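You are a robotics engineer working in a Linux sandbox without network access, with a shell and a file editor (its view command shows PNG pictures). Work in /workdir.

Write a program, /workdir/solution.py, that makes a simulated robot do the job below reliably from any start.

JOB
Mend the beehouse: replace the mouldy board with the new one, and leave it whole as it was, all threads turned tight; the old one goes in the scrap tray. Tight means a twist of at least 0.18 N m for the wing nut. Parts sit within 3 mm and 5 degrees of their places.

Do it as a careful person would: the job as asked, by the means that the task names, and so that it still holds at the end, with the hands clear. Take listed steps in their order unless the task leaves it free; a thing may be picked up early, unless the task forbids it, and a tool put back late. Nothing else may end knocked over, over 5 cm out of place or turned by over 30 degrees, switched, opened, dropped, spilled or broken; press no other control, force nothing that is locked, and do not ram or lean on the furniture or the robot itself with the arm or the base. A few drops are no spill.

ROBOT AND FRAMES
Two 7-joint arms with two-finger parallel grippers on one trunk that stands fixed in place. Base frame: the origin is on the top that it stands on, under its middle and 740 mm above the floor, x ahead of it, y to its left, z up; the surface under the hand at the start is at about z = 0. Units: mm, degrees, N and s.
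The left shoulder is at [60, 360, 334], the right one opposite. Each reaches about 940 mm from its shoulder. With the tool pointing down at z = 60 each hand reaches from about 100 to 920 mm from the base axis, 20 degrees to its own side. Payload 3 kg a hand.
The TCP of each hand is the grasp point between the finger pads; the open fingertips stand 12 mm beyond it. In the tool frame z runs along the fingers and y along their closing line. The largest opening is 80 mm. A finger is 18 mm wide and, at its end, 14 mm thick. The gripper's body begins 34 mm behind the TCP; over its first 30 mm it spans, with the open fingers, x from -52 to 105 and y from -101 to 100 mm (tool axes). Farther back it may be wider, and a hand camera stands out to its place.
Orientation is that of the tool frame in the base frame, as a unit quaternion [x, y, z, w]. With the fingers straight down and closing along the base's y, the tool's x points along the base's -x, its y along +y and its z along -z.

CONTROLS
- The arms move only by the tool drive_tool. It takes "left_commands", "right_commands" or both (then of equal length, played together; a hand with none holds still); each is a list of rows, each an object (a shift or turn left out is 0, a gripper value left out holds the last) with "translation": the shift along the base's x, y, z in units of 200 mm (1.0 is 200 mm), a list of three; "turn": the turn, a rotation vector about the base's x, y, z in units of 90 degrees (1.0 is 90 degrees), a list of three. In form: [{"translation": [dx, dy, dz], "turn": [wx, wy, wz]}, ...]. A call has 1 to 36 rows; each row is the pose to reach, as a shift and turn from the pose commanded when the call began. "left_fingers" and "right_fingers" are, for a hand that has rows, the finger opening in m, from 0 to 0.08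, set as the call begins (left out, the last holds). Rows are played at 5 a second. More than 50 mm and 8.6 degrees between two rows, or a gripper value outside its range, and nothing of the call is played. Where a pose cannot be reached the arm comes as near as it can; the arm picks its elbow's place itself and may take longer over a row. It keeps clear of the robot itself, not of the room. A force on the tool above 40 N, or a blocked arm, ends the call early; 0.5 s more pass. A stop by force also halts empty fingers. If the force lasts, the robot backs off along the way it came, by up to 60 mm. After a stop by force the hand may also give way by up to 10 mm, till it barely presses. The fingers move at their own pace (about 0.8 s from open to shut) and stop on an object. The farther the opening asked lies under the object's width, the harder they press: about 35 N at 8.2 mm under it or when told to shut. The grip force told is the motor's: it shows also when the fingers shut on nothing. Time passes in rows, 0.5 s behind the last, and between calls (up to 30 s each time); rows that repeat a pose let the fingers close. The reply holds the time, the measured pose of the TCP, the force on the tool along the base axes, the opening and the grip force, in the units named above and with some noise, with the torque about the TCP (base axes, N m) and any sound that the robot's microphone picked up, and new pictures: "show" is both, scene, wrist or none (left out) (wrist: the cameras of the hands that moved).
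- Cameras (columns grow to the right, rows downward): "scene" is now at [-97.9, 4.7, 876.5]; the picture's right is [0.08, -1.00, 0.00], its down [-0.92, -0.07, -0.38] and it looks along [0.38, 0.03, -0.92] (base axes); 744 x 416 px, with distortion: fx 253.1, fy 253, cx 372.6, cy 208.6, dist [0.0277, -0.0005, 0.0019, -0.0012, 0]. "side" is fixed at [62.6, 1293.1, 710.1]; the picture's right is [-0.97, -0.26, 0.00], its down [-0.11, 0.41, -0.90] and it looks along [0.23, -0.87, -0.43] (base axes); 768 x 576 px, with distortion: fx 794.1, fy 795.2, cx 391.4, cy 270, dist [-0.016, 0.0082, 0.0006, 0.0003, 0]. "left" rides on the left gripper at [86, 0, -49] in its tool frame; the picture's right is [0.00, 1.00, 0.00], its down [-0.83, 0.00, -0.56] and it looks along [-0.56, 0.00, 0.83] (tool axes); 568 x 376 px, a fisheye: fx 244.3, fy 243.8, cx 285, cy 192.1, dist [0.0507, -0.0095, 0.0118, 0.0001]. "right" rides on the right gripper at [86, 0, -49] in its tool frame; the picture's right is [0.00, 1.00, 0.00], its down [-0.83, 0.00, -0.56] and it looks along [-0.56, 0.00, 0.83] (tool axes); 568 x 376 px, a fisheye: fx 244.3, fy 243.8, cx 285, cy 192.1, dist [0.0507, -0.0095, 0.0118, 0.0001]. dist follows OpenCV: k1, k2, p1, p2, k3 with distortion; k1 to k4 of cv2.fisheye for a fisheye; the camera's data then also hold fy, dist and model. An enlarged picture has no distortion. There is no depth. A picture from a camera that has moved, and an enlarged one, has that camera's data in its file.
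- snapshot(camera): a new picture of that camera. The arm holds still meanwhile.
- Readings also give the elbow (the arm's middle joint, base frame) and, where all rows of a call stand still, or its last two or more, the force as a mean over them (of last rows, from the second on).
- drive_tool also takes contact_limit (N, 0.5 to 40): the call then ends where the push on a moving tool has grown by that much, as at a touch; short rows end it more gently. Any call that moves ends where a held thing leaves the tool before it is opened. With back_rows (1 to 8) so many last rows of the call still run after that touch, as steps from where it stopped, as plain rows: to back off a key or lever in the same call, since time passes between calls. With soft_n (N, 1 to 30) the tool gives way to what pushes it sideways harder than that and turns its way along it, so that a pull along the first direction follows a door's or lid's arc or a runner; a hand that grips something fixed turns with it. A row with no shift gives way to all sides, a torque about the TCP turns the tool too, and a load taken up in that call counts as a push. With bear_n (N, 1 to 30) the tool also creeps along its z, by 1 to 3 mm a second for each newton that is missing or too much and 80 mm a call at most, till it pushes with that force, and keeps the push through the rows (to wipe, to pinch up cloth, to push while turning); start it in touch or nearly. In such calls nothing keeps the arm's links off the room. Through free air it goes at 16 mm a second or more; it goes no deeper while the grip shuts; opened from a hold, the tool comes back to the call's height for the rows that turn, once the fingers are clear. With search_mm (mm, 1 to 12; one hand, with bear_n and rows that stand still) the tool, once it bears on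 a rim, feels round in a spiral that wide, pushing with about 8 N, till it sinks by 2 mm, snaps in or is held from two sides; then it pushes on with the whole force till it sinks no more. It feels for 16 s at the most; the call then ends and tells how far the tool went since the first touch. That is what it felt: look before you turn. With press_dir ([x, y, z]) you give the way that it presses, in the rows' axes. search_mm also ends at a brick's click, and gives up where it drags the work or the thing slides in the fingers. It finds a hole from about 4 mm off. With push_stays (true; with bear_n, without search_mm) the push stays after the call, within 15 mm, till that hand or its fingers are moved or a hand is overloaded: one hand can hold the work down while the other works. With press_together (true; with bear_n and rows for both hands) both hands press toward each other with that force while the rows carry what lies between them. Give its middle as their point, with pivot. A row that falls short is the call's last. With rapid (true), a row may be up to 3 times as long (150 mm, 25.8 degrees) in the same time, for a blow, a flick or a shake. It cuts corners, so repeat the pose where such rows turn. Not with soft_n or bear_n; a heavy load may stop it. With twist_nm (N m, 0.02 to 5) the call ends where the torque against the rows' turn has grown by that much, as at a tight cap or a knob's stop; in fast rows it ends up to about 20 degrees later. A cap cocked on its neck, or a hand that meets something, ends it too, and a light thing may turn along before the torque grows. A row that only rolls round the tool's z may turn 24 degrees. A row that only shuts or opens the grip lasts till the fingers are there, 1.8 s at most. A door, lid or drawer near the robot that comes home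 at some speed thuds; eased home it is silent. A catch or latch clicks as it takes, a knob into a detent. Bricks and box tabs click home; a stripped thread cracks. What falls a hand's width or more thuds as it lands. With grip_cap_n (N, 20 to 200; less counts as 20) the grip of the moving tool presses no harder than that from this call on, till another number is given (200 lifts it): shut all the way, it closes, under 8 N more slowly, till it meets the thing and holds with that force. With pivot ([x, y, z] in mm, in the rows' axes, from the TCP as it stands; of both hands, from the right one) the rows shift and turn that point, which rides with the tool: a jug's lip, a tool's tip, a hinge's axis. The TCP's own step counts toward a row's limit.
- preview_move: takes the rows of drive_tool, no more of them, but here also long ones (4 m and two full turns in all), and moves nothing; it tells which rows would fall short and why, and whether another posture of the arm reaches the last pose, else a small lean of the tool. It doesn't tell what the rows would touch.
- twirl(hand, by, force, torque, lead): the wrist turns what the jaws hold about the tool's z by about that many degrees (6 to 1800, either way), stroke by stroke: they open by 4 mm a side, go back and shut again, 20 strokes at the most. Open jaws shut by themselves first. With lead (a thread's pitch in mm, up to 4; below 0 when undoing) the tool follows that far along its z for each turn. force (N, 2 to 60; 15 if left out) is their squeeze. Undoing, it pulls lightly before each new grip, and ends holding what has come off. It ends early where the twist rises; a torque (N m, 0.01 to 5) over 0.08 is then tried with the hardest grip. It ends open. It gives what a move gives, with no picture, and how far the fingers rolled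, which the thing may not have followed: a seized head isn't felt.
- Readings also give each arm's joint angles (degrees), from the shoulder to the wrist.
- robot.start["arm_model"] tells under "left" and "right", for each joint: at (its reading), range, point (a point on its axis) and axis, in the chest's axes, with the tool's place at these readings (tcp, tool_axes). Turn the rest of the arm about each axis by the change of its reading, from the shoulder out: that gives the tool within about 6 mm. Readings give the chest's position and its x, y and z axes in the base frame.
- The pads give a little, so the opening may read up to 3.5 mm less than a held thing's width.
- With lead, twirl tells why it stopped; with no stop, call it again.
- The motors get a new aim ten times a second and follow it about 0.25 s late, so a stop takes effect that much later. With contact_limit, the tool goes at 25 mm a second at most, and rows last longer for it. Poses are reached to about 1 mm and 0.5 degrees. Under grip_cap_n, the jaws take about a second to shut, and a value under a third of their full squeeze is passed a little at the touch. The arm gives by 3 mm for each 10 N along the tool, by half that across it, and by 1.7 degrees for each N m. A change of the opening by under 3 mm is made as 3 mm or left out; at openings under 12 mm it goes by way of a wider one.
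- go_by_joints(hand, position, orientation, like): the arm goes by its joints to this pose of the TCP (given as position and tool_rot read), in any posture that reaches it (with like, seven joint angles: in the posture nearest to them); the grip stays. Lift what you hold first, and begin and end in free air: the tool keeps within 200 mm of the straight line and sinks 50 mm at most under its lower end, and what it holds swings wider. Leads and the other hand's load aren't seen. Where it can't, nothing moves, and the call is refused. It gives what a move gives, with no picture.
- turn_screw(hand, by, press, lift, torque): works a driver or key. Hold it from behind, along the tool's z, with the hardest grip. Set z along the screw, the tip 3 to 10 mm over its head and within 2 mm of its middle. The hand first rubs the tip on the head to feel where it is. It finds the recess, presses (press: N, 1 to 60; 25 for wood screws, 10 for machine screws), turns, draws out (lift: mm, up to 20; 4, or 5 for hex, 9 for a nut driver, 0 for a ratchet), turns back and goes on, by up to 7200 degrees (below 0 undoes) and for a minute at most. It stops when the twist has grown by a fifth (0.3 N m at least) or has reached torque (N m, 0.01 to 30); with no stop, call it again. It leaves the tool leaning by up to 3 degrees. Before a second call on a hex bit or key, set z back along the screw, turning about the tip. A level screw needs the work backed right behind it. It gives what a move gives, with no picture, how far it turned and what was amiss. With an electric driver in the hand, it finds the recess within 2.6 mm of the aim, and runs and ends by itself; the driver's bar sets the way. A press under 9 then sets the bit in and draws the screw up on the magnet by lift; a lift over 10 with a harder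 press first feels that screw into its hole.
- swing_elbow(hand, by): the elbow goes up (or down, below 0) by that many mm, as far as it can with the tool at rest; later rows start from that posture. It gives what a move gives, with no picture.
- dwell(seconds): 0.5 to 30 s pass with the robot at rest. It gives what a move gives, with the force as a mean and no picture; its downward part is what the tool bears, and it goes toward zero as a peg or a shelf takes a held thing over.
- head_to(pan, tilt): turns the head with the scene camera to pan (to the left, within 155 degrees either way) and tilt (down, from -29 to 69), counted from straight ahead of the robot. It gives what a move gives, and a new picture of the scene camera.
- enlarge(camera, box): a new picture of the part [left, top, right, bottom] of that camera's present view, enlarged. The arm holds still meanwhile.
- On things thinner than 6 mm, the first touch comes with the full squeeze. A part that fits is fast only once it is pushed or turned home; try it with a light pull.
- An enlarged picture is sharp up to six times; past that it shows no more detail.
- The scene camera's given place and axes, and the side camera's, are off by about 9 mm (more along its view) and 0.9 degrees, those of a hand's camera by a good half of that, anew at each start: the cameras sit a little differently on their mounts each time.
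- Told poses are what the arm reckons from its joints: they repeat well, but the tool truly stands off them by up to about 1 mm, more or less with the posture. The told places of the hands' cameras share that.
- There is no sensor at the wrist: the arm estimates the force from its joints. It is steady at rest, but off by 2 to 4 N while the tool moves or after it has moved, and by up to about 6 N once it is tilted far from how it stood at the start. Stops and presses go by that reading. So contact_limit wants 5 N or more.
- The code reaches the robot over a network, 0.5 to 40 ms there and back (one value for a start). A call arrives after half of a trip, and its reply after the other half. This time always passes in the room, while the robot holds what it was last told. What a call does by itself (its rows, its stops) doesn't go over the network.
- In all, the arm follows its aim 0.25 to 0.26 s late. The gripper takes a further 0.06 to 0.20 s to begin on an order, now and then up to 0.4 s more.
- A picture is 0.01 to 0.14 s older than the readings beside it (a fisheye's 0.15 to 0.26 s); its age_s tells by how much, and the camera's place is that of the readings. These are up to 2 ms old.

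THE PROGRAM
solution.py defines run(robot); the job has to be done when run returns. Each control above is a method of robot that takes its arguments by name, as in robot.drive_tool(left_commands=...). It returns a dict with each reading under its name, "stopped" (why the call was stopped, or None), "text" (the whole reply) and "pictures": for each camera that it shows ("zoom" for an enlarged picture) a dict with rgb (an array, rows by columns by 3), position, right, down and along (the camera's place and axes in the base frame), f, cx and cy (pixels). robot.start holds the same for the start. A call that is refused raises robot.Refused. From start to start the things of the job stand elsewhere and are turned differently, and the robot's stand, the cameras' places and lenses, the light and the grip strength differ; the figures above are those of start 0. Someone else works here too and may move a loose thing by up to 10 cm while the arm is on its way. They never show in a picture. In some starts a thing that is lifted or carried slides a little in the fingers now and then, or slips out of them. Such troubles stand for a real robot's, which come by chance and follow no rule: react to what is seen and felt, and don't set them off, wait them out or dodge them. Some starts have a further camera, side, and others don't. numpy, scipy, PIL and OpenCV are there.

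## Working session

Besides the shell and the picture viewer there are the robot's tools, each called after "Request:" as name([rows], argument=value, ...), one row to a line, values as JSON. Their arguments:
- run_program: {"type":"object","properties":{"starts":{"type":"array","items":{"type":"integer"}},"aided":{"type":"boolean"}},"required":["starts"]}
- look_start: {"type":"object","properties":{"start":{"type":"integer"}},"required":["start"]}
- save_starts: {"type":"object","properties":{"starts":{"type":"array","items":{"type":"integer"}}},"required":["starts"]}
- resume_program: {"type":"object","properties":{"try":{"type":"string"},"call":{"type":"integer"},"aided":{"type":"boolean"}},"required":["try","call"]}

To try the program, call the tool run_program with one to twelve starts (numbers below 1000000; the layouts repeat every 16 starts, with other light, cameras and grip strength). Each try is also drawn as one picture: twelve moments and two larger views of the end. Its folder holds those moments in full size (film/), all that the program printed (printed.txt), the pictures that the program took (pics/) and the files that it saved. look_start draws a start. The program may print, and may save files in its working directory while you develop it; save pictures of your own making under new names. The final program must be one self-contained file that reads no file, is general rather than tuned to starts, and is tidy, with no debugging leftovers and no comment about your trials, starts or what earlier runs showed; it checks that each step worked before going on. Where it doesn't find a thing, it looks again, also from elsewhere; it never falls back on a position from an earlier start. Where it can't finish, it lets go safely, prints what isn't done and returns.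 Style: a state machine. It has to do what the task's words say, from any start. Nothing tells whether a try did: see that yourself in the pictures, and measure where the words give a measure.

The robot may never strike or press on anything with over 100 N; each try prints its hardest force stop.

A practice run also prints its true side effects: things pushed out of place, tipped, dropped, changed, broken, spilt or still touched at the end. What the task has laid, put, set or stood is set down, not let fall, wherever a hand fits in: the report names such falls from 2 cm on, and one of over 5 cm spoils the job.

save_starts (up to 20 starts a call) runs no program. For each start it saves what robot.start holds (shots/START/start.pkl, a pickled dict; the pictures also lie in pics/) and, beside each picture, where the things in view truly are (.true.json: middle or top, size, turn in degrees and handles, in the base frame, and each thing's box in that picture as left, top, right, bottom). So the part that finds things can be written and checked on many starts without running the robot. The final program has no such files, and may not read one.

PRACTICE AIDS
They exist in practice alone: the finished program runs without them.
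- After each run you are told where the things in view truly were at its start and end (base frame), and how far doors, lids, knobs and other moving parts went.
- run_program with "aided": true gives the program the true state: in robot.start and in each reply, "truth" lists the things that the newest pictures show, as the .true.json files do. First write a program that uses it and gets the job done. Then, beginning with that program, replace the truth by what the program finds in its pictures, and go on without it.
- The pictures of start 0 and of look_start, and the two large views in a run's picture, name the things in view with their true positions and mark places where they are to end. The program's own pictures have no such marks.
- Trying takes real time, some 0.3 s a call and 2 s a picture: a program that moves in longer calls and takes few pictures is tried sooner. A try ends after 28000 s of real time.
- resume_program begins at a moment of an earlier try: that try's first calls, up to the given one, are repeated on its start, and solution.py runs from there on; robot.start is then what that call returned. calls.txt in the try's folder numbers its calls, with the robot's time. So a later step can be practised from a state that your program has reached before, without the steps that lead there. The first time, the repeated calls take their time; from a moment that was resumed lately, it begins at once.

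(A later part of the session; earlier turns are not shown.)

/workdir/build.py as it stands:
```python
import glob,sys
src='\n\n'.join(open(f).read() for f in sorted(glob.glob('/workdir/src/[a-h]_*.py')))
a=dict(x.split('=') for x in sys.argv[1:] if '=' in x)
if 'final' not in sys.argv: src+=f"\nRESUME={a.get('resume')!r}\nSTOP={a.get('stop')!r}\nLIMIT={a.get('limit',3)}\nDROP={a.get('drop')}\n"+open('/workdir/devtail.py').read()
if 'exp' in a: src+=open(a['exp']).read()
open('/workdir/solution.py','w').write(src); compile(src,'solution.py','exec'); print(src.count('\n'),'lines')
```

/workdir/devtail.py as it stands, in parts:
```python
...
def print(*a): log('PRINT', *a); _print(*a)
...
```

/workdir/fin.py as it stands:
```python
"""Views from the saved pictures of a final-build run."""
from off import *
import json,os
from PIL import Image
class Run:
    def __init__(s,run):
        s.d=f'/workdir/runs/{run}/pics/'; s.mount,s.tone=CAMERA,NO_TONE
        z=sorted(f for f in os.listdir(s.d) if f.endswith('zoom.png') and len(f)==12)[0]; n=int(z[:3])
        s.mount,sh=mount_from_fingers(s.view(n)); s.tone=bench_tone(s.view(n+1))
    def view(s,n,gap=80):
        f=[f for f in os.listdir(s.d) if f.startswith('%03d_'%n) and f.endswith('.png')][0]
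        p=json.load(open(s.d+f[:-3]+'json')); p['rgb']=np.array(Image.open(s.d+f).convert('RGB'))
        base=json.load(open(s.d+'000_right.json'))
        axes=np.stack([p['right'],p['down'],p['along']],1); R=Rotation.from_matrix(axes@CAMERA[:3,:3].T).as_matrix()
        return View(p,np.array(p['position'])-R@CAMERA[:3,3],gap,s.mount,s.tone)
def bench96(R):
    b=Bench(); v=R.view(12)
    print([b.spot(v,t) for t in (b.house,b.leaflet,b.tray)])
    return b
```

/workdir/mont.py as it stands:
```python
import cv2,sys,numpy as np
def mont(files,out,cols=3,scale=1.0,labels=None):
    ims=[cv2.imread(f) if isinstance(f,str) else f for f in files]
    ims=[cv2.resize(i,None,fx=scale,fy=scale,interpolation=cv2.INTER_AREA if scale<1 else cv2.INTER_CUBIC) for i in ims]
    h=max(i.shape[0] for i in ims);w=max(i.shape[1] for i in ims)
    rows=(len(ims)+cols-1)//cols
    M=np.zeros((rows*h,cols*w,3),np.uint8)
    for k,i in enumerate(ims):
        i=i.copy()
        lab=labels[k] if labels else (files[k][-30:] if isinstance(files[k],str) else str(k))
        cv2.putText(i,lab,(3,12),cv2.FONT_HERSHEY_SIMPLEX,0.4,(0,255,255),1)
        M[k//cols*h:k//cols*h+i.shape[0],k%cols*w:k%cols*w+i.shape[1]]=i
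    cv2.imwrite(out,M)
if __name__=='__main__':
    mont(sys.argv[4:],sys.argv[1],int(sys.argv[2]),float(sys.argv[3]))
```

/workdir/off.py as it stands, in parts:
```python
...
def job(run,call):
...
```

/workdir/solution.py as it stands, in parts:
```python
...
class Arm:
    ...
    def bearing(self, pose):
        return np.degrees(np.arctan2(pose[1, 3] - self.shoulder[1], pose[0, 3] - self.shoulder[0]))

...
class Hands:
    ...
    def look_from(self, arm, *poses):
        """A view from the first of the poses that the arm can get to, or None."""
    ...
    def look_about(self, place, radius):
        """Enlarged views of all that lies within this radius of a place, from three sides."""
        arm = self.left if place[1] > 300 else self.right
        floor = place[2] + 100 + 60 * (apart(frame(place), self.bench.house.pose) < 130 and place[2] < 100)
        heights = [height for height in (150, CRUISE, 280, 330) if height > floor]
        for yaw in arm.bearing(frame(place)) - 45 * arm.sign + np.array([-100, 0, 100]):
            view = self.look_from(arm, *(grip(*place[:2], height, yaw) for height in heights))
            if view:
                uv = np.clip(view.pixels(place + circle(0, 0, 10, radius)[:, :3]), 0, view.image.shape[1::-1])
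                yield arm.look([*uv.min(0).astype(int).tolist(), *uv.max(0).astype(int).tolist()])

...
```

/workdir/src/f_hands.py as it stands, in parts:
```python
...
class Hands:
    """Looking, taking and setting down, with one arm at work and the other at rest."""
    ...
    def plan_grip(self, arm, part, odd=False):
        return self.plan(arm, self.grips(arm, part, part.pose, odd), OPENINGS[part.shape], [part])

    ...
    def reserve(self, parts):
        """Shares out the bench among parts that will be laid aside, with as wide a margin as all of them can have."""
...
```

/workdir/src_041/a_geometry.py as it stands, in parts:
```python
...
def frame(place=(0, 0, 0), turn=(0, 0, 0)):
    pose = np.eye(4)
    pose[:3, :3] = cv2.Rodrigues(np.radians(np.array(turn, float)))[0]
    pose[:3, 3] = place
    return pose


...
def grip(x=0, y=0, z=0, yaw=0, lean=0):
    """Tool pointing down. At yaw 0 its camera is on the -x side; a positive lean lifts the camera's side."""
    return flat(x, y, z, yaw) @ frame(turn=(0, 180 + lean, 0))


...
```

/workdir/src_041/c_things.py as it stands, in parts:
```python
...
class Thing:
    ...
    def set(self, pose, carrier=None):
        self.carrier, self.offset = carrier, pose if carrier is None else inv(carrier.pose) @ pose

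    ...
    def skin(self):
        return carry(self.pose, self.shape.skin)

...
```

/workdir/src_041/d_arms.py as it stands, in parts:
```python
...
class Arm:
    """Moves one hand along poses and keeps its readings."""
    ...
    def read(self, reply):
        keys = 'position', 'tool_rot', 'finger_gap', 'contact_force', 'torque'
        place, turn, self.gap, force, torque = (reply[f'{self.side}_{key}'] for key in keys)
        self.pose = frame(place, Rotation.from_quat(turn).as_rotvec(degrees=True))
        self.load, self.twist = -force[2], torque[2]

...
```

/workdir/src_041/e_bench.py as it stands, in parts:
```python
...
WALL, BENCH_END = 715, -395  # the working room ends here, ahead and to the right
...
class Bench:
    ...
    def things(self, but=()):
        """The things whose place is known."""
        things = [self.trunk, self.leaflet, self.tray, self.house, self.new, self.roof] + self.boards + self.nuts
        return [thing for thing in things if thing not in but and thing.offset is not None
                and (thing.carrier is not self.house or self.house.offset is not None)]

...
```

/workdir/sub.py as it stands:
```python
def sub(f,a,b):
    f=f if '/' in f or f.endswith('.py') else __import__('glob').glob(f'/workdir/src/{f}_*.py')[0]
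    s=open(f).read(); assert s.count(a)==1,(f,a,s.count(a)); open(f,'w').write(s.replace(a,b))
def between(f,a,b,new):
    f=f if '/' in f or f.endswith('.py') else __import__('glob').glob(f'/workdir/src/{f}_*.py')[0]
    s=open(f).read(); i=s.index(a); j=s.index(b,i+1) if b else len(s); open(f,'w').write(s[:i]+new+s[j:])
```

```bash
cd /workdir && cat > t98.py <<'E'
from off import *
import re
def play(arm,rows,gap=None,**k): arm.aim=arm.pose=rows[-1]
Arm.play=play; Arm.fold=lambda *a:None
Hands.draw=lambda *a:'drag'
def trial(run,N,only=None):
    log=open(f'runs/{run}/log.txt').read()
    J,b,h=job(run,re.search(r'== unscrew at call (\d+)',log)[1])
    h.left.tone=h.right.tone=1; h.use=lambda arm:None
    order=[b.boards[4],b.boards[5],b.roof,*b.nuts]
    if len(sys.argv)>2 and sys.argv[2]=='re': h.reserve([b.roof,b.boards[5],b.boards[4],*b.nuts])
    res=dict(b.reserved); b.reserved={}
    b.new.offset=None; rng=np.random.default_rng(1); out=[]
    for p in order: p.set(res[p])
    for p in order:
        c=dict(ok=0,odd=0,drag=0,none=0); n=0
        while n<N and (only is None or p.shape is only):
            a,d=rng.uniform(0,2*np.pi),rng.uniform(45,85)
            pose=frame((d*np.cos(a),d*np.sin(a),0))@res[p]; p.set(pose); sk=p.skin()
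            if sk[:,0].max()>WALL-10 or sk[:,0].min()<60 or sk[:,1].min()<BENCH_END-15: continue
            pts=np.vstack([t.skin() for t in b.things([p])])
            if cKDTree(pts[:,:2]).query(sk[:,:2])[0].min()<8: continue
            n+=1; h.right.aim=grip(330,-100,300); h.left.aim=h.left.rest
            if h.plan_grip(h.right,p)[1]: c['ok']+=1
            elif h.plan_grip(h.right,p,True)[1] or h.plan_grip(h.left,p,True)[1]: c['odd']+=1
            else: c['none']+=1; c.setdefault('at',[]).append(tuple(pose[:2,3].round().astype(int).tolist()))
        out.append(f"{p.name[:7]}({res[p][0,3]:.0f},{res[p][1,3]:.0f}) {c['ok']}/{c['odd']}/{c['none']} {c.get('at',[])[:3] or ''}")
        p.carrier,p.offset=b.house,p.home
    print(run,*out,sep='\n    ',flush=True)
for s in sys.argv[1].split(','): trial(f'037_start{s}',8)
E
(timeout 280 python t98.py 68,69,70,71,72,73 > m1.txt 2>&1 & timeout 280 python t98.py 74,75,76,77,78,79 > m2.txt 2>&1; wait); cat m1.txt m2.txt
```

```text
037_start68
    board 5(360,-305) 3/5/0 
    board 6(420,-155) 5/3/0 
    roof(285,310) 6/2/0 
    near wi(390,295) 3/5/0 
    far win(420,-5) 4/3/1 [(408, 51)]
037_start69
    board 5(390,325) 2/6/0 
    board 6(540,-275) 5/3/0 
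    roof(375,-320) 6/2/0 
    near wi(420,-5) 6/2/0 
    far win(630,-320) 4/2/2 [(683, -268), (639, -242)]
037_start70
    board 5(585,-335) 6/2/0 
    board 6(510,-230) 8/0/0 
    roof(270,-50) 8/0/0 
    near wi(360,-50) 2/6/0 
    far win(390,-170) 3/5/0 
037_start71
    board 5(510,-245) 6/2/0 
    board 6(390,-335) 3/5/0 
    roof(390,-5) 8/0/0 
    near wi(270,-110) 8/0/0 
    far win(150,55) 2/5/1 [(198, 92)]
037_start72
    board 5(510,-335) 6/2/0 
    board 6(405,-245) 7/1/0 
    roof(330,25) 8/0/0 
    near wi(345,-80) 2/6/0 
    far win(525,-230) 4/1/3 [(562, -176), (571, -172), (549, -168)]
037_start73
    board 5(555,-230) 0/6/2 [(619, -214), (612, -200)]
    board 6(390,-80) 7/1/0 
    roof(270,-110) 6/2/0 
    near wi(495,-350) 8/0/0 
    far win(630,-305) 7/0/1 [(681, -304)]
037_start74
    board 5(615,-185) 6/2/0 
    board 6(450,-140) 3/5/0 
    roof(330,-35) 7/1/0 
    near wi(150,-65) 1/7/0 
    far win(315,295) 5/3/0 
037_start75
    board 5(540,-335) 8/0/0 
    board 6(360,-335) 6/2/0 
    roof(495,-140) 8/0/0 
    near wi(150,100) 2/4/2 [(184, 150), (220, 146)]
    far win(435,130) 3/4/1 [(393, 154)]
037_start76
    board 5(525,-155) 4/4/0 
    board 6(390,-155) 7/1/0 
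    roof(435,25) 7/1/0 
    near wi(150,100) 2/5/1 [(187, 139)]
    far win(435,-275) 8/0/0 
037_start77
    board 5(570,-320) 4/4/0 
    board 6(420,-320) 8/0/0 
    roof(525,-140) 8/0/0 
    near wi(150,-65) 2/6/0 
    far win(270,-20) 4/1/3 [(307, 34), (316, 38), (262, 30)]
037_start78
    board 5(525,-305) 8/0/0 
    board 6(375,-335) 7/1/0 
    roof(420,-170) 8/0/0 
    near wi(150,100) 2/5/1 [(224, 138)]
    far win(390,55) 5/3/0 
037_start79
    board 5(615,-200) 3/5/0 
    board 6(270,-35) 7/1/0 
    roof(285,310) 7/1/0 
    near wi(150,-65) 4/4/0 
    far win(345,-230) 3/5/0 
```

```bash
cd /workdir && cat > e.py <<'E'
from sub import *
sub('f',"""        for yaw in arm.bearing(frame(place)) - 45 * arm.sign + np.array([-100, 0, 100]):
            view = self.look_from(arm, *(grip(min(place[0], WALL - 150), place[1], height, yaw) for height in heights))
""","""        x, y = min(place[0], WALL - 150), place[1]
        for yaw in arm.bearing(frame(place)) - 45 * arm.sign + np.array([-100, 0, 100]):
            view = self.look_from(arm, *(grip(x, y, height, yaw) for height in heights))
""")
E
python e.py && python build.py final && diff final_041.py solution.py; awk 'length>120' solution.py; python -c "import ast;ast.parse(open('solution.py').read());import solution;print('ok')"; python t97.py | head -2; cp solution.py final_042.py
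```

```text
1933 lines
1255c1255
<             x, y = thing.pose[:2, 3]
---
>             x, y = min(thing.pose[0, 3], WALL - 200), thing.pose[1, 3]
1266a1267
>         x, y = min(place[0], WALL - 150), place[1]
1268c1269
<             view = self.look_from(arm, *(grip(*place[:2], height, yaw) for height in heights))
---
>             view = self.look_from(arm, *(grip(x, y, height, yaw) for height in heights))
1327c1328
<         for _ in range(4):
---
>         for looks in range(4):
1330c1331
<                 raise Mishap(f'the {arm.side} hand cannot get at the {part.name}', part)
---
>                 raise Mishap(f'the {arm.side} hand cannot get at the {part.name}', None if looks else part)
1751c1752
<     PATIENCE = 14
---
>     PATIENCE = 20
ok
(661, -218, -18) first (564,-207,330 y13 t10) 1 about [('(565,-218,150 y-42 t0)', 1), ('(565,-218,150 y58 t0)', 1), ('(565,-218,150 y158 t0)', 1)] grip False odd True
(661, -218, 60) first (564,-207,330 y13 t10) 1 about [('(565,-218,150 y-42 t0)', 1), ('(565,-218,150 y58 t0)', 1), ('(565,-218,150 y158 t0)', 1)] grip False odd True
```

Request:
run_program(starts=[96,102,103,109,111,113,114,115,116,121,123,126], aided=false)

```text
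start 96: the program ran to its end; ended at 1119 s after 690 calls; force stops 0; side effects: none; picture: runs/042_start96/film.png
truly, at the start (base frame, mm): blue nest board middle [285.0, 170.0, 30.0], turned -90.0 degrees; white nest board middle [285.0, 170.0, 46.0], turned -90.0 degrees; red nest board middle [285.0, 170.0, 62.0], turned -90.0 degrees; new board middle [267.0, 373.0, 8.0], turned -178.0 degrees; green nest board middle [285.0, 170.0, 94.0], turned -90.0 degrees; orange nest board middle [285.0, 170.0, 110.0], turned -90.0 degrees; nest roof middle [285.0, 170.0, 133.0], turned -90.0 degrees; wing nut middle [240.0, 170.0, 158.0], turned -90.0 degrees; wing nut middle [330.0, 170.0, 158.0], turned -90.0 degrees; mouldy board middle [285.0, 170.0, 78.0], turned -90.0 degrees; scrap tray top [208.0, -84.0, 4.0], turned -75.0 degrees; leaflet middle [600.0, 98.0, 133.0], turned -88.0 degrees
truly, at the end (base frame, mm): blue nest board middle [285.0, 169.0, 30.0], turned -90.0 degrees; white nest board middle [285.0, 169.0, 45.0], turned -90.0 degrees; red nest board middle [286.0, 169.0, 61.0], turned -90.0 degrees; new board middle [285.0, 169.0, 77.0], turned -90.0 degrees; green nest board middle [286.0, 168.0, 93.0], turned -90.0 degrees; orange nest board middle [285.0, 169.0, 109.0], turned -90.0 degrees; nest roof middle [285.0, 169.0, 132.0], turned -90.0 degrees; wing nut middle [240.0, 169.0, 157.0], turned 23.0 degrees; wing nut middle [330.0, 169.0, 157.0], turned -61.0 degrees; mouldy board middle [206.0, -84.0, 12.0], turned 106.0 degrees; scrap tray top [208.0, -84.0, 4.0], turned -75.0 degrees
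Mishap: the right hand cannot get at the board 5
Mishap: the board 5 does not go on the rods as it is held
The near wing nut bears 0.66 N m.
The far wing nut bears 0.58 N m.
Done.

start 102: the program ran to its end; ended at 984 s after 633 calls; force stops 0; side effects: none; picture: runs/042_start102/film.png
truly, at the start (base frame, mm): blue nest board middle [285.0, 120.0, 30.0], turned -90.0 degrees; white nest board middle [285.0, 120.0, 46.0], turned -90.0 degrees; red nest board middle [285.0, 120.0, 62.0], turned -90.0 degrees; new board middle [298.0, 359.0, 8.0], turned 52.0 degrees; green nest board middle [285.0, 120.0, 94.0], turned -90.0 degrees; orange nest board middle [285.0, 120.0, 110.0], turned -90.0 degrees; nest roof middle [285.0, 120.0, 133.0], turned -90.0 degrees; wing nut middle [240.0, 120.0, 158.0], turned -90.0 degrees; wing nut middle [330.0, 120.0, 158.0], turned -90.0 degrees; mouldy board middle [285.0, 120.0, 78.0], turned -90.0 degrees; scrap tray top [329.0, -289.0, 4.0], turned -81.0 degrees; leaflet middle [504.0, 89.0, 133.0], turned -89.0 degrees
truly, at the end (base frame, mm): blue nest board middle [284.0, 120.0, 30.0], turned -90.0 degrees; white nest board middle [284.0, 120.0, 45.0], turned -90.0 degrees; red nest board middle [284.0, 120.0, 61.0], turned -90.0 degrees; new board middle [286.0, 120.0, 77.0], turned -91.0 degrees; green nest board middle [285.0, 120.0, 93.0], turned -90.0 degrees; orange nest board middle [285.0, 120.0, 109.0], turned -90.0 degrees; nest roof middle [285.0, 120.0, 132.0], turned -90.0 degrees; wing nut middle [239.0, 120.0, 157.0], turned 26.0 degrees; wing nut middle [330.0, 120.0, 157.0], turned -63.0 degrees; mouldy board middle [331.0, -288.0, 12.0], turned -81.0 degrees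; scrap tray top [329.0, -289.0, 4.0], turned -81.0 degrees
The near wing nut bears 0.63 N m.
The far wing nut bears 0.60 N m.
Done.

start 103: the program ran to its end; ended at 1137 s after 697 calls; force stops 0; side effects: none; picture: runs/042_start103/film.png
truly, at the start (base frame, mm): blue nest board middle [285.0, 170.0, 30.0], turned -90.0 degrees; white nest board middle [285.0, 170.0, 46.0], turned -90.0 degrees; red nest board middle [285.0, 170.0, 62.0], turned -90.0 degrees; new board middle [271.0, 435.0, 8.0], turned 126.0 degrees; green nest board middle [285.0, 170.0, 94.0], turned -90.0 degrees; orange nest board middle [285.0, 170.0, 110.0], turned -90.0 degrees; nest roof middle [285.0, 170.0, 133.0], turned -90.0 degrees; wing nut middle [240.0, 170.0, 158.0], turned -90.0 degrees; wing nut middle [330.0, 170.0, 158.0], turned -90.0 degrees; mouldy board middle [285.0, 170.0, 78.0], turned -90.0 degrees; scrap tray top [318.0, -216.0, 4.0], turned -74.0 degrees; leaflet middle [577.0, 78.0, 133.0], turned -85.0 degrees
truly, at the end (base frame, mm): blue nest board middle [285.0, 170.0, 30.0], turned -89.0 degrees; white nest board middle [285.0, 170.0, 45.0], turned -89.0 degrees; red nest board middle [285.0, 170.0, 61.0], turned -89.0 degrees; new board middle [286.0, 170.0, 77.0], turned -90.0 degrees; green nest board middle [286.0, 170.0, 93.0], turned -90.0 degrees; orange nest board middle [286.0, 170.0, 109.0], turned -90.0 degrees; nest roof middle [285.0, 169.0, 132.0], turned -90.0 degrees; wing nut middle [240.0, 169.0, 157.0], turned 23.0 degrees; wing nut middle [330.0, 170.0, 157.0], turned 122.0 degrees; mouldy board middle [321.0, -215.0, 12.0], turned -73.0 degrees; scrap tray top [318.0, -216.0, 4.0], turned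 -74.0 degrees
Mishap: the left hand was stopped in row 9 (left hand): the held thing left the tool; the commanded pose is now the measured one
Mishap: the board 5 does not go on the rods as it is held
The near wing nut bears 0.59 N m.
The far wing nut bears 0.68 N m.
Done.

start 109: the program ran to its end; ended at 1070 s after 651 calls; force stops 0; side effects: none; picture: runs/042_start109/film.png
truly, at the start (base frame, mm): blue nest board middle [235.0, 120.0, 30.0], turned -90.0 degrees; white nest board middle [235.0, 120.0, 46.0], turned -90.0 degrees; red nest board middle [235.0, 120.0, 62.0], turned -90.0 degrees; new board middle [331.0, 385.0, 8.0], turned -166.0 degrees; green nest board middle [235.0, 120.0, 94.0], turned -90.0 degrees; orange nest board middle [235.0, 120.0, 110.0], turned -90.0 degrees; nest roof middle [235.0, 120.0, 133.0], turned -90.0 degrees; wing nut middle [190.0, 120.0, 158.0], turned -90.0 degrees; wing nut middle [280.0, 120.0, 158.0], turned -90.0 degrees; mouldy board middle [235.0, 120.0, 78.0], turned -90.0 degrees; scrap tray top [339.0, -151.0, 4.0], turned -99.0 degrees; leaflet middle [589.0, 198.0, 133.0], turned -92.0 degrees
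truly, at the end (base frame, mm): blue nest board middle [234.0, 120.0, 30.0], turned -90.0 degrees; white nest board middle [234.0, 120.0, 45.0], turned -90.0 degrees; red nest board middle [234.0, 120.0, 61.0], turned -90.0 degrees; new board middle [235.0, 119.0, 77.0], turned -90.0 degrees; green nest board middle [234.0, 120.0, 93.0], turned -89.0 degrees; orange nest board middle [234.0, 120.0, 109.0], turned -89.0 degrees; nest roof middle [235.0, 119.0, 132.0], turned -90.0 degrees; wing nut middle [189.0, 120.0, 157.0], turned 34.0 degrees; wing nut middle [279.0, 120.0, 157.0], turned -70.0 degrees; mouldy board middle [339.0, -150.0, 12.0], turned 81.0 degrees; scrap tray top [339.0, -151.0, 4.0], turned -99.0 degrees
Mishap: the right hand was stopped in row 5 (right hand): the held thing left the tool; the commanded pose is now the measured one
Mishap: the board 5 does not go on the rods as it is held
Mishap: the board 5 does not go on the rods as it is held
The near wing nut bears 0.46 N m.
The far wing nut bears 0.58 N m.
Done.

start 111: the program ran to its end; ended at 1064 s after 665 calls; force stops 0; side effects: none; picture: runs/042_start111/film.png
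truly, at the start (base frame, mm): blue nest board middle [285.0, 120.0, 30.0], turned -90.0 degrees; white nest board middle [285.0, 120.0, 46.0], turned -90.0 degrees; red nest board middle [285.0, 120.0, 62.0], turned -90.0 degrees; new board middle [299.0, 446.0, 8.0], turned 1.0 degrees; green nest board middle [285.0, 120.0, 94.0], turned -90.0 degrees; orange nest board middle [285.0, 120.0, 110.0], turned -90.0 degrees; nest roof middle [285.0, 120.0, 133.0], turned -90.0 degrees; wing nut middle [240.0, 120.0, 158.0], turned -90.0 degrees; wing nut middle [330.0, 120.0, 158.0], turned -90.0 degrees; mouldy board middle [285.0, 120.0, 78.0], turned -90.0 degrees; scrap tray top [437.0, -149.0, 4.0], turned -104.0 degrees; leaflet middle [571.0, 181.0, 133.0], turned -101.0 degrees; scrap tray middle [437.0, -149.0, 14.0], turned -104.0 degrees
truly, at the end (base frame, mm): blue nest board middle [285.0, 119.0, 30.0], turned -89.0 degrees; white nest board middle [285.0, 119.0, 45.0], turned -89.0 degrees; red nest board middle [285.0, 119.0, 61.0], turned -89.0 degrees; new board middle [285.0, 120.0, 77.0], turned -89.0 degrees; green nest board middle [284.0, 119.0, 93.0], turned -89.0 degrees; orange nest board middle [285.0, 120.0, 109.0], turned -90.0 degrees; nest roof middle [285.0, 120.0, 132.0], turned -90.0 degrees; wing nut middle [239.0, 119.0, 157.0], turned 5.0 degrees; wing nut middle [329.0, 120.0, 157.0], turned -62.0 degrees; mouldy board middle [437.0, -149.0, 12.0], turned -104.0 degrees; scrap tray top [437.0, -149.0, 4.0], turned -104.0 degrees
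Mishap: the right hand was stopped in row 4 (right hand): the held thing left the tool; the commanded pose is now the measured one
The near wing nut bears 0.43 N m.
The far wing nut bears 0.48 N m.
Done.

start 113: the program ran to its end; ended at 1060 s after 621 calls; force stops 0; side effects: none; picture: runs/042_start113/film.png
truly, at the start (base frame, mm): blue nest board middle [235.0, 170.0, 30.0], turned -90.0 degrees; white nest board middle [235.0, 170.0, 46.0], turned -90.0 degrees; red nest board middle [235.0, 170.0, 62.0], turned -90.0 degrees; new board middle [359.0, 345.0, 8.0], turned 76.0 degrees; green nest board middle [235.0, 170.0, 94.0], turned -90.0 degrees; orange nest board middle [235.0, 170.0, 110.0], turned -90.0 degrees; nest roof middle [235.0, 170.0, 133.0], turned -90.0 degrees; wing nut middle [190.0, 170.0, 158.0], turned -90.0 degrees; wing nut middle [280.0, 170.0, 158.0], turned -90.0 degrees; mouldy board middle [235.0, 170.0, 78.0], turned -90.0 degrees; scrap tray top [295.0, -125.0, 4.0], turned -122.0 degrees; leaflet middle [583.0, 154.0, 133.0], turned -90.0 degrees
truly, at the end (base frame, mm): blue nest board middle [235.0, 170.0, 30.0], turned -91.0 degrees; white nest board middle [235.0, 170.0, 45.0], turned -91.0 degrees; red nest board middle [235.0, 170.0, 61.0], turned -91.0 degrees; new board middle [235.0, 170.0, 77.0], turned -90.0 degrees; green nest board middle [236.0, 170.0, 93.0], turned -90.0 degrees; orange nest board middle [235.0, 170.0, 109.0], turned -90.0 degrees; nest roof middle [235.0, 170.0, 132.0], turned -90.0 degrees; wing nut middle [190.0, 170.0, 157.0], turned 29.0 degrees; wing nut middle [280.0, 169.0, 157.0], turned 108.0 degrees; mouldy board middle [292.0, -124.0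, 12.0], turned 58.0 degrees; scrap tray top [295.0, -125.0, 4.0], turned -122.0 degrees
The near wing nut bears 0.74 N m.
The far wing nut bears 0.51 N m.
Done.

start 114: the program ran to its end; ended at 966 s after 597 calls; force stops 0; side effects: none; picture: runs/042_start114/film.png
truly, at the start (base frame, mm): blue nest board middle [285.0, 120.0, 30.0], turned -90.0 degrees; white nest board middle [285.0, 120.0, 46.0], turned -90.0 degrees; red nest board middle [285.0, 120.0, 62.0], turned -90.0 degrees; new board middle [319.0, 343.0, 8.0], turned -78.0 degrees; green nest board middle [285.0, 120.0, 94.0], turned -90.0 degrees; orange nest board middle [285.0, 120.0, 110.0], turned -90.0 degrees; nest roof middle [285.0, 120.0, 133.0], turned -90.0 degrees; wing nut middle [240.0, 120.0, 158.0], turned -90.0 degrees; wing nut middle [330.0, 120.0, 158.0], turned -90.0 degrees; mouldy board middle [285.0, 120.0, 78.0], turned -90.0 degrees; scrap tray top [204.0, -145.0, 4.0], turned -94.0 degrees; leaflet middle [577.0, 0.0, 133.0], turned -88.0 degrees; slate foot middle [285.0, 120.0, 81.0], turned -90.0 degrees
truly, at the end (base frame, mm): blue nest board middle [285.0, 120.0, 30.0], turned -90.0 degrees; white nest board middle [285.0, 120.0, 45.0], turned -90.0 degrees; red nest board middle [285.0, 120.0, 61.0], turned -90.0 degrees; new board middle [285.0, 120.0, 77.0], turned -90.0 degrees; green nest board middle [286.0, 120.0, 93.0], turned -90.0 degrees; orange nest board middle [286.0, 120.0, 109.0], turned -90.0 degrees; nest roof middle [286.0, 120.0, 132.0], turned -90.0 degrees; wing nut middle [240.0, 121.0, 157.0], turned 28.0 degrees; wing nut middle [330.0, 120.0, 157.0], turned -70.0 degrees; mouldy board middle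 [202.0, -144.0, 12.0], turned 86.0 degrees; scrap tray top [204.0, -145.0, 4.0], turned -94.0 degrees
The near wing nut bears 0.70 N m.
The far wing nut bears 0.72 N m.
Done.

start 115: the program ran to its end; ended at 956 s after 601 calls; force stops 0; side effects: none; picture: runs/042_start115/film.png
truly, at the start (base frame, mm): blue nest board middle [285.0, 120.0, 30.0], turned -90.0 degrees; white nest board middle [285.0, 120.0, 46.0], turned -90.0 degrees; red nest board middle [285.0, 120.0, 62.0], turned -90.0 degrees; new board middle [279.0, 360.0, 8.0], turned 136.0 degrees; green nest board middle [285.0, 120.0, 94.0], turned -90.0 degrees; orange nest board middle [285.0, 120.0, 110.0], turned -90.0 degrees; nest roof middle [285.0, 120.0, 133.0], turned -90.0 degrees; wing nut middle [240.0, 120.0, 158.0], turned -90.0 degrees; wing nut middle [330.0, 120.0, 158.0], turned -90.0 degrees; mouldy board middle [285.0, 120.0, 78.0], turned -90.0 degrees; scrap tray top [278.0, -190.0, 4.0], turned -58.0 degrees; leaflet middle [604.0, 224.0, 133.0], turned -91.0 degrees; slate foot middle [285.0, 120.0, 81.0], turned -90.0 degrees; scrap tray middle [278.0, -190.0, 14.0], turned -58.0 degrees
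truly, at the end (base frame, mm): blue nest board middle [285.0, 120.0, 30.0], turned -90.0 degrees; white nest board middle [286.0, 120.0, 45.0], turned -90.0 degrees; red nest board middle [286.0, 120.0, 61.0], turned -90.0 degrees; new board middle [286.0, 120.0, 77.0], turned -90.0 degrees; green nest board middle [286.0, 120.0, 93.0], turned -90.0 degrees; orange nest board middle [286.0, 121.0, 109.0], turned -90.0 degrees; nest roof middle [286.0, 120.0, 132.0], turned -90.0 degrees; wing nut middle [240.0, 121.0, 157.0], turned 24.0 degrees; wing nut middle [330.0, 120.0, 157.0], turned -75.0 degrees; mouldy board middle [279.0, -190.0, 12.0], turned -57.0 degrees; scrap tray top [278.0, -190.0, 4.0], turned -58.0 degrees
The near wing nut bears 0.67 N m.
The far wing nut bears 0.73 N m.
Done.

start 116: the program ran to its end; ended at 992 s after 623 calls; force stops 0; side effects: none; picture: runs/042_start116/film.png
truly, at the start (base frame, mm): blue nest board middle [285.0, 120.0, 30.0], turned -90.0 degrees; white nest board middle [285.0, 120.0, 46.0], turned -90.0 degrees; red nest board middle [285.0, 120.0, 62.0], turned -90.0 degrees; new board middle [218.0, 496.0, 8.0], turned -48.0 degrees; green nest board middle [285.0, 120.0, 94.0], turned -90.0 degrees; orange nest board middle [285.0, 120.0, 110.0], turned -90.0 degrees; nest roof middle [285.0, 120.0, 133.0], turned -90.0 degrees; wing nut middle [240.0, 120.0, 158.0], turned -90.0 degrees; wing nut middle [330.0, 120.0, 158.0], turned -90.0 degrees; mouldy board middle [285.0, 120.0, 78.0], turned -90.0 degrees; scrap tray top [211.0, -167.0, 4.0], turned -107.0 degrees; leaflet middle [572.0, 89.0, 133.0], turned -79.0 degrees; slate foot middle [285.0, 120.0, 81.0],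 turned -90.0 degrees; scrap tray middle [211.0, -167.0, 14.0], turned -107.0 degrees
truly, at the end (base frame, mm): blue nest board middle [285.0, 120.0, 30.0], turned -91.0 degrees; white nest board middle [285.0, 120.0, 45.0], turned -91.0 degrees; red nest board middle [285.0, 120.0, 61.0], turned -91.0 degrees; new board middle [285.0, 120.0, 77.0], turned -90.0 degrees; green nest board middle [285.0, 120.0, 93.0], turned -90.0 degrees; orange nest board middle [284.0, 120.0, 109.0], turned -90.0 degrees; nest roof middle [284.0, 119.0, 132.0], turned -90.0 degrees; wing nut middle [240.0, 121.0, 157.0], turned 26.0 degrees; wing nut middle [330.0, 119.0, 157.0], turned -68.0 degrees; mouldy board middle [210.0, -162.0, 12.0], turned 73.0 degrees; scrap tray top [213.0, -162.0, 4.0], turned -107.0 degrees
The near wing nut bears 0.48 N m.
The far wing nut bears 0.40 N m.
Done.

start 121: the program ran to its end; ended at 1065 s after 694 calls; force stops 0; side effects: none; picture: runs/042_start121/film.png
truly, at the start (base frame, mm): blue nest board middle [235.0, 70.0, 30.0], turned -90.0 degrees; white nest board middle [235.0, 70.0, 46.0], turned -90.0 degrees; red nest board middle [235.0, 70.0, 62.0], turned -90.0 degrees; new board middle [104.0, 195.0, 8.0], turned 92.0 degrees; green nest board middle [235.0, 70.0, 94.0], turned -90.0 degrees; orange nest board middle [235.0, 70.0, 110.0], turned -90.0 degrees; nest roof middle [235.0, 70.0, 133.0], turned -90.0 degrees; wing nut middle [190.0, 70.0, 158.0], turned -90.0 degrees; wing nut middle [280.0, 70.0, 158.0], turned -90.0 degrees; mouldy board middle [235.0, 70.0, 78.0], turned -90.0 degrees; scrap tray top [383.0, -301.0, 4.0], turned -52.0 degrees; leaflet middle [528.0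, 94.0, 133.0], turned -74.0 degrees
truly, at the end (base frame, mm): blue nest board middle [235.0, 69.0, 30.0], turned -90.0 degrees; white nest board middle [235.0, 69.0, 45.0], turned -90.0 degrees; red nest board middle [235.0, 69.0, 61.0], turned -90.0 degrees; new board middle [235.0, 70.0, 77.0], turned -90.0 degrees; green nest board middle [235.0, 69.0, 93.0], turned -89.0 degrees; orange nest board middle [235.0, 69.0, 109.0], turned -90.0 degrees; nest roof middle [235.0, 70.0, 132.0], turned -90.0 degrees; wing nut middle [190.0, 69.0, 157.0], turned 23.0 degrees; wing nut middle [280.0, 69.0, 157.0], turned -76.0 degrees; mouldy board middle [385.0, -300.0, 12.0], turned -51.0 degrees; scrap tray top [383.0, -301.0, 4.0], turned -52.0 degrees
Mishap: the right hand was stopped in row 8 (right hand): the held thing left the tool; the commanded pose is now the measured one
The near wing nut bears 0.67 N m.
The far wing nut bears 0.67 N m.
Done.

start 123: the program ran to its end; ended at 1198 s after 740 calls; force stops 0; side effects: none; picture: runs/042_start123/film.png
truly, at the start (base frame, mm): blue nest board middle [285.0, 220.0, 30.0], turned -90.0 degrees; white nest board middle [285.0, 220.0, 46.0], turned -90.0 degrees; red nest board middle [285.0, 220.0, 62.0], turned -90.0 degrees; new board middle [357.0, 373.0, 8.0], turned -75.0 degrees; green nest board middle [285.0, 220.0, 94.0], turned -90.0 degrees; orange nest board middle [285.0, 220.0, 110.0], turned -90.0 degrees; nest roof middle [285.0, 220.0, 133.0], turned -90.0 degrees; wing nut middle [240.0, 220.0, 158.0], turned -90.0 degrees; wing nut middle [330.0, 220.0, 158.0], turned -90.0 degrees; mouldy board middle [285.0, 220.0, 78.0], turned -90.0 degrees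; scrap tray top [309.0, -180.0, 4.0], turned -67.0 degrees; leaflet middle [596.0, 206.0, 133.0], turned -94.0 degrees; scrap tray middle [309.0, -180.0, 14.0], turned -67.0 degrees
truly, at the end (base frame, mm): blue nest board middle [286.0, 220.0, 30.0], turned -90.0 degrees; white nest board middle [286.0, 220.0, 45.0], turned -90.0 degrees; red nest board middle [286.0, 220.0, 61.0], turned -90.0 degrees; new board middle [287.0, 220.0, 77.0], turned -89.0 degrees; green nest board middle [286.0, 220.0, 93.0], turned -89.0 degrees; orange nest board middle [287.0, 219.0, 109.0], turned -90.0 degrees; nest roof middle [285.0, 220.0, 132.0], turned -90.0 degrees; wing nut middle [241.0, 220.0, 157.0], turned 25.0 degrees; wing nut middle [331.0, 220.0, 157.0], turned -67.0 degrees; mouldy board middle [311.0, -180.0, 12.0], turned -68.0 degrees; scrap tray top [309.0, -180.0, 4.0], turned -67.0 degrees
Mishap: the new board does not go on the rods as it is held
Mishap: the board 5 does not go on the rods as it is held
Mishap: the board 5 does not go on the rods as it is held
Mishap: the right hand was stopped in row 14 (right hand): the held thing left the tool; the commanded pose is now the measured one
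The near wing nut bears 0.67 N m.
The far wing nut bears 0.58 N m.
Done.

start 126: the program ran to its end; ended at 1061 s after 623 calls; force stops 0; side effects: none; picture: runs/042_start126/film.png
truly, at the start (base frame, mm): blue nest board middle [285.0, 220.0, 30.0], turned -90.0 degrees; white nest board middle [285.0, 220.0, 46.0], turned -90.0 degrees; red nest board middle [285.0, 220.0, 62.0], turned -90.0 degrees; new board middle [289.0, 402.0, 8.0], turned -61.0 degrees; green nest board middle [285.0, 220.0, 94.0], turned -90.0 degrees; orange nest board middle [285.0, 220.0, 110.0], turned -90.0 degrees; nest roof middle [285.0, 220.0, 133.0], turned -90.0 degrees; wing nut middle [240.0, 220.0, 158.0], turned -90.0 degrees; wing nut middle [330.0, 220.0, 158.0], turned -90.0 degrees; mouldy board middle [285.0, 220.0, 78.0], turned -90.0 degrees; scrap tray top [230.0, -160.0, 4.0], turned -105.0 degrees; leaflet middle [549.0, 165.0, 133.0], turned -85.0 degrees
truly, at the end (base frame, mm): blue nest board middle [286.0, 221.0, 30.0], turned -91.0 degrees; white nest board middle [286.0, 221.0, 45.0], turned -91.0 degrees; red nest board middle [286.0, 221.0, 61.0], turned -91.0 degrees; new board middle [285.0, 220.0, 77.0], turned -91.0 degrees; green nest board middle [287.0, 221.0, 93.0], turned -90.0 degrees; orange nest board middle [287.0, 221.0, 109.0], turned -90.0 degrees; nest roof middle [285.0, 220.0, 132.0], turned -90.0 degrees; wing nut middle [241.0, 221.0, 157.0], turned 1.0 degrees; wing nut middle [331.0, 220.0, 157.0], turned -76.0 degrees; mouldy board middle [228.0, -160.0, 12.0], turned 76.0 degrees; scrap tray top [230.0, -160.0, 4.0], turned -105.0 degrees
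The near wing nut bears 0.48 N m.
The far wing nut bears 0.56 N m.
Done.
```

```bash
cd /workdir && cmp solution.py final_042.py && ls runs/042_start96/film | tr '\n' ' ' && cat > ends.py <<'E'
from PIL import Image, ImageDraw
import os
S=[96,102,103,109,111,113,114,115,116,121,123,126]
im=Image.new('RGB',(1600,900))
for i,s in enumerate(S):
    d=f'runs/042_start{s}/film/'
    f=sorted(x for x in os.listdir(d) if x.endswith(('png','jpg')))
    p=Image.open(d+[x for x in f if x[:2].isdigit()][-1]).convert('RGB'); w,h=p.size
    p=p.crop((int(w*.33),int(h*.38),int(w*.76),int(h*.95))).resize((400,300),Image.LANCZOS)
    ImageDraw.Draw(p).text((4,4),str(s),fill=(255,255,0)); im.paste(p,(400*(i%4),300*(i//4)))
im.save('ends042.png')
E
python ends.py; grep -nE "open\(|pickle|truth|import os|start ?[0-9]+" solution.py
```

```text
00_0s.png 01_41s.png 02_90s.png 03_141s.png 04_204s.png 05_283s.png 06_357s.png 07_495s.png 08_683s.png 09_842s.png 10_985s.png 11_1119s.png 
```

View /workdir/ends042.png

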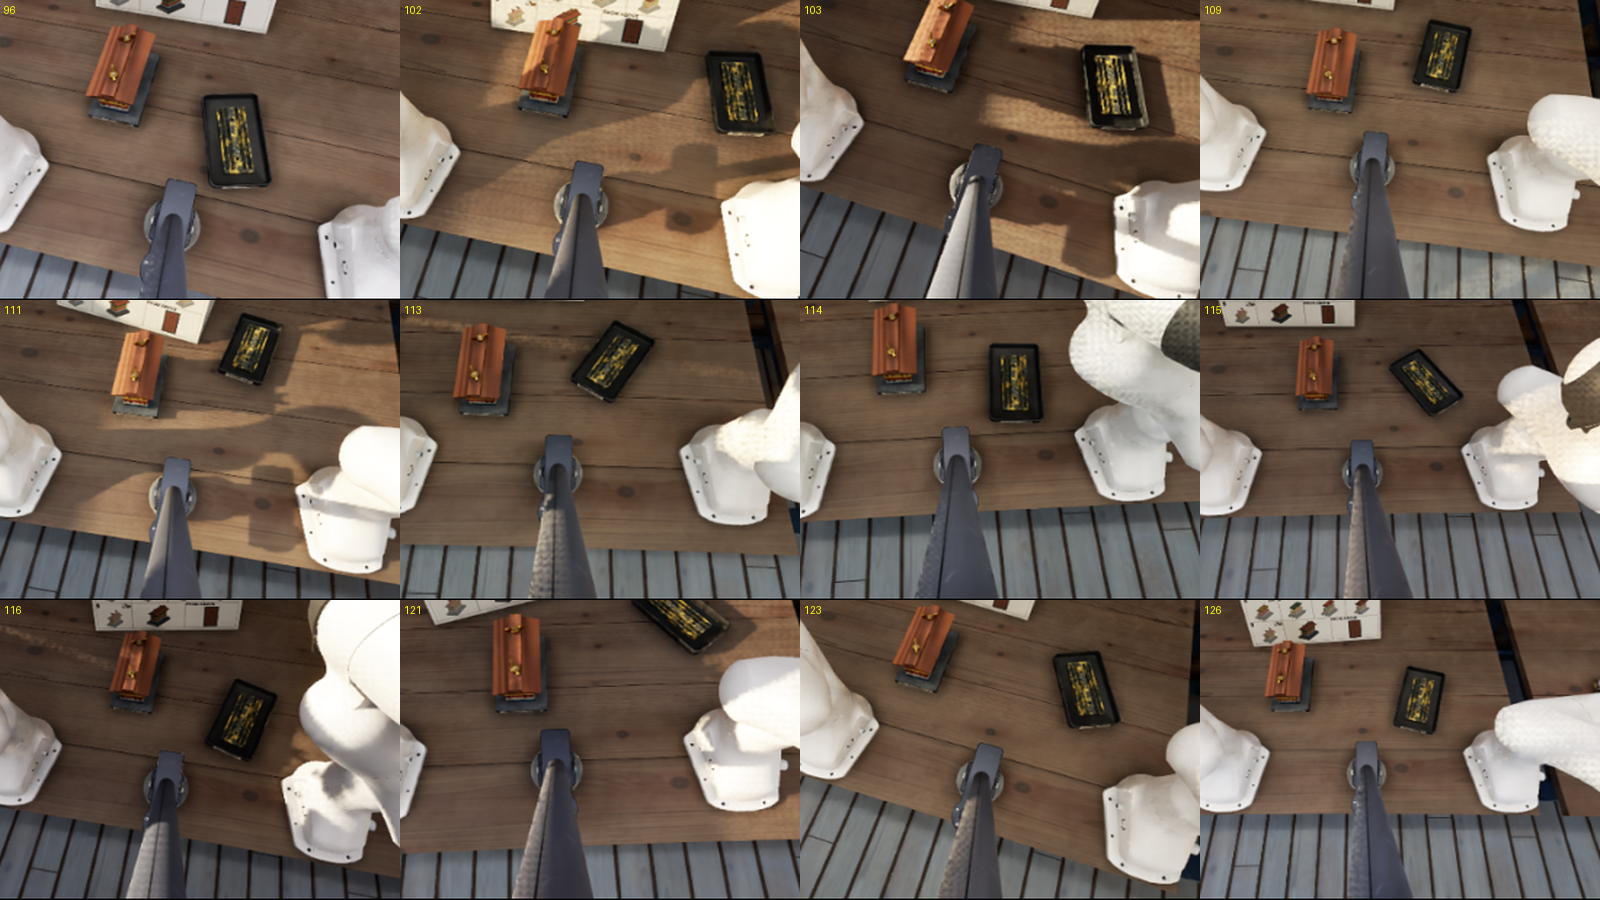

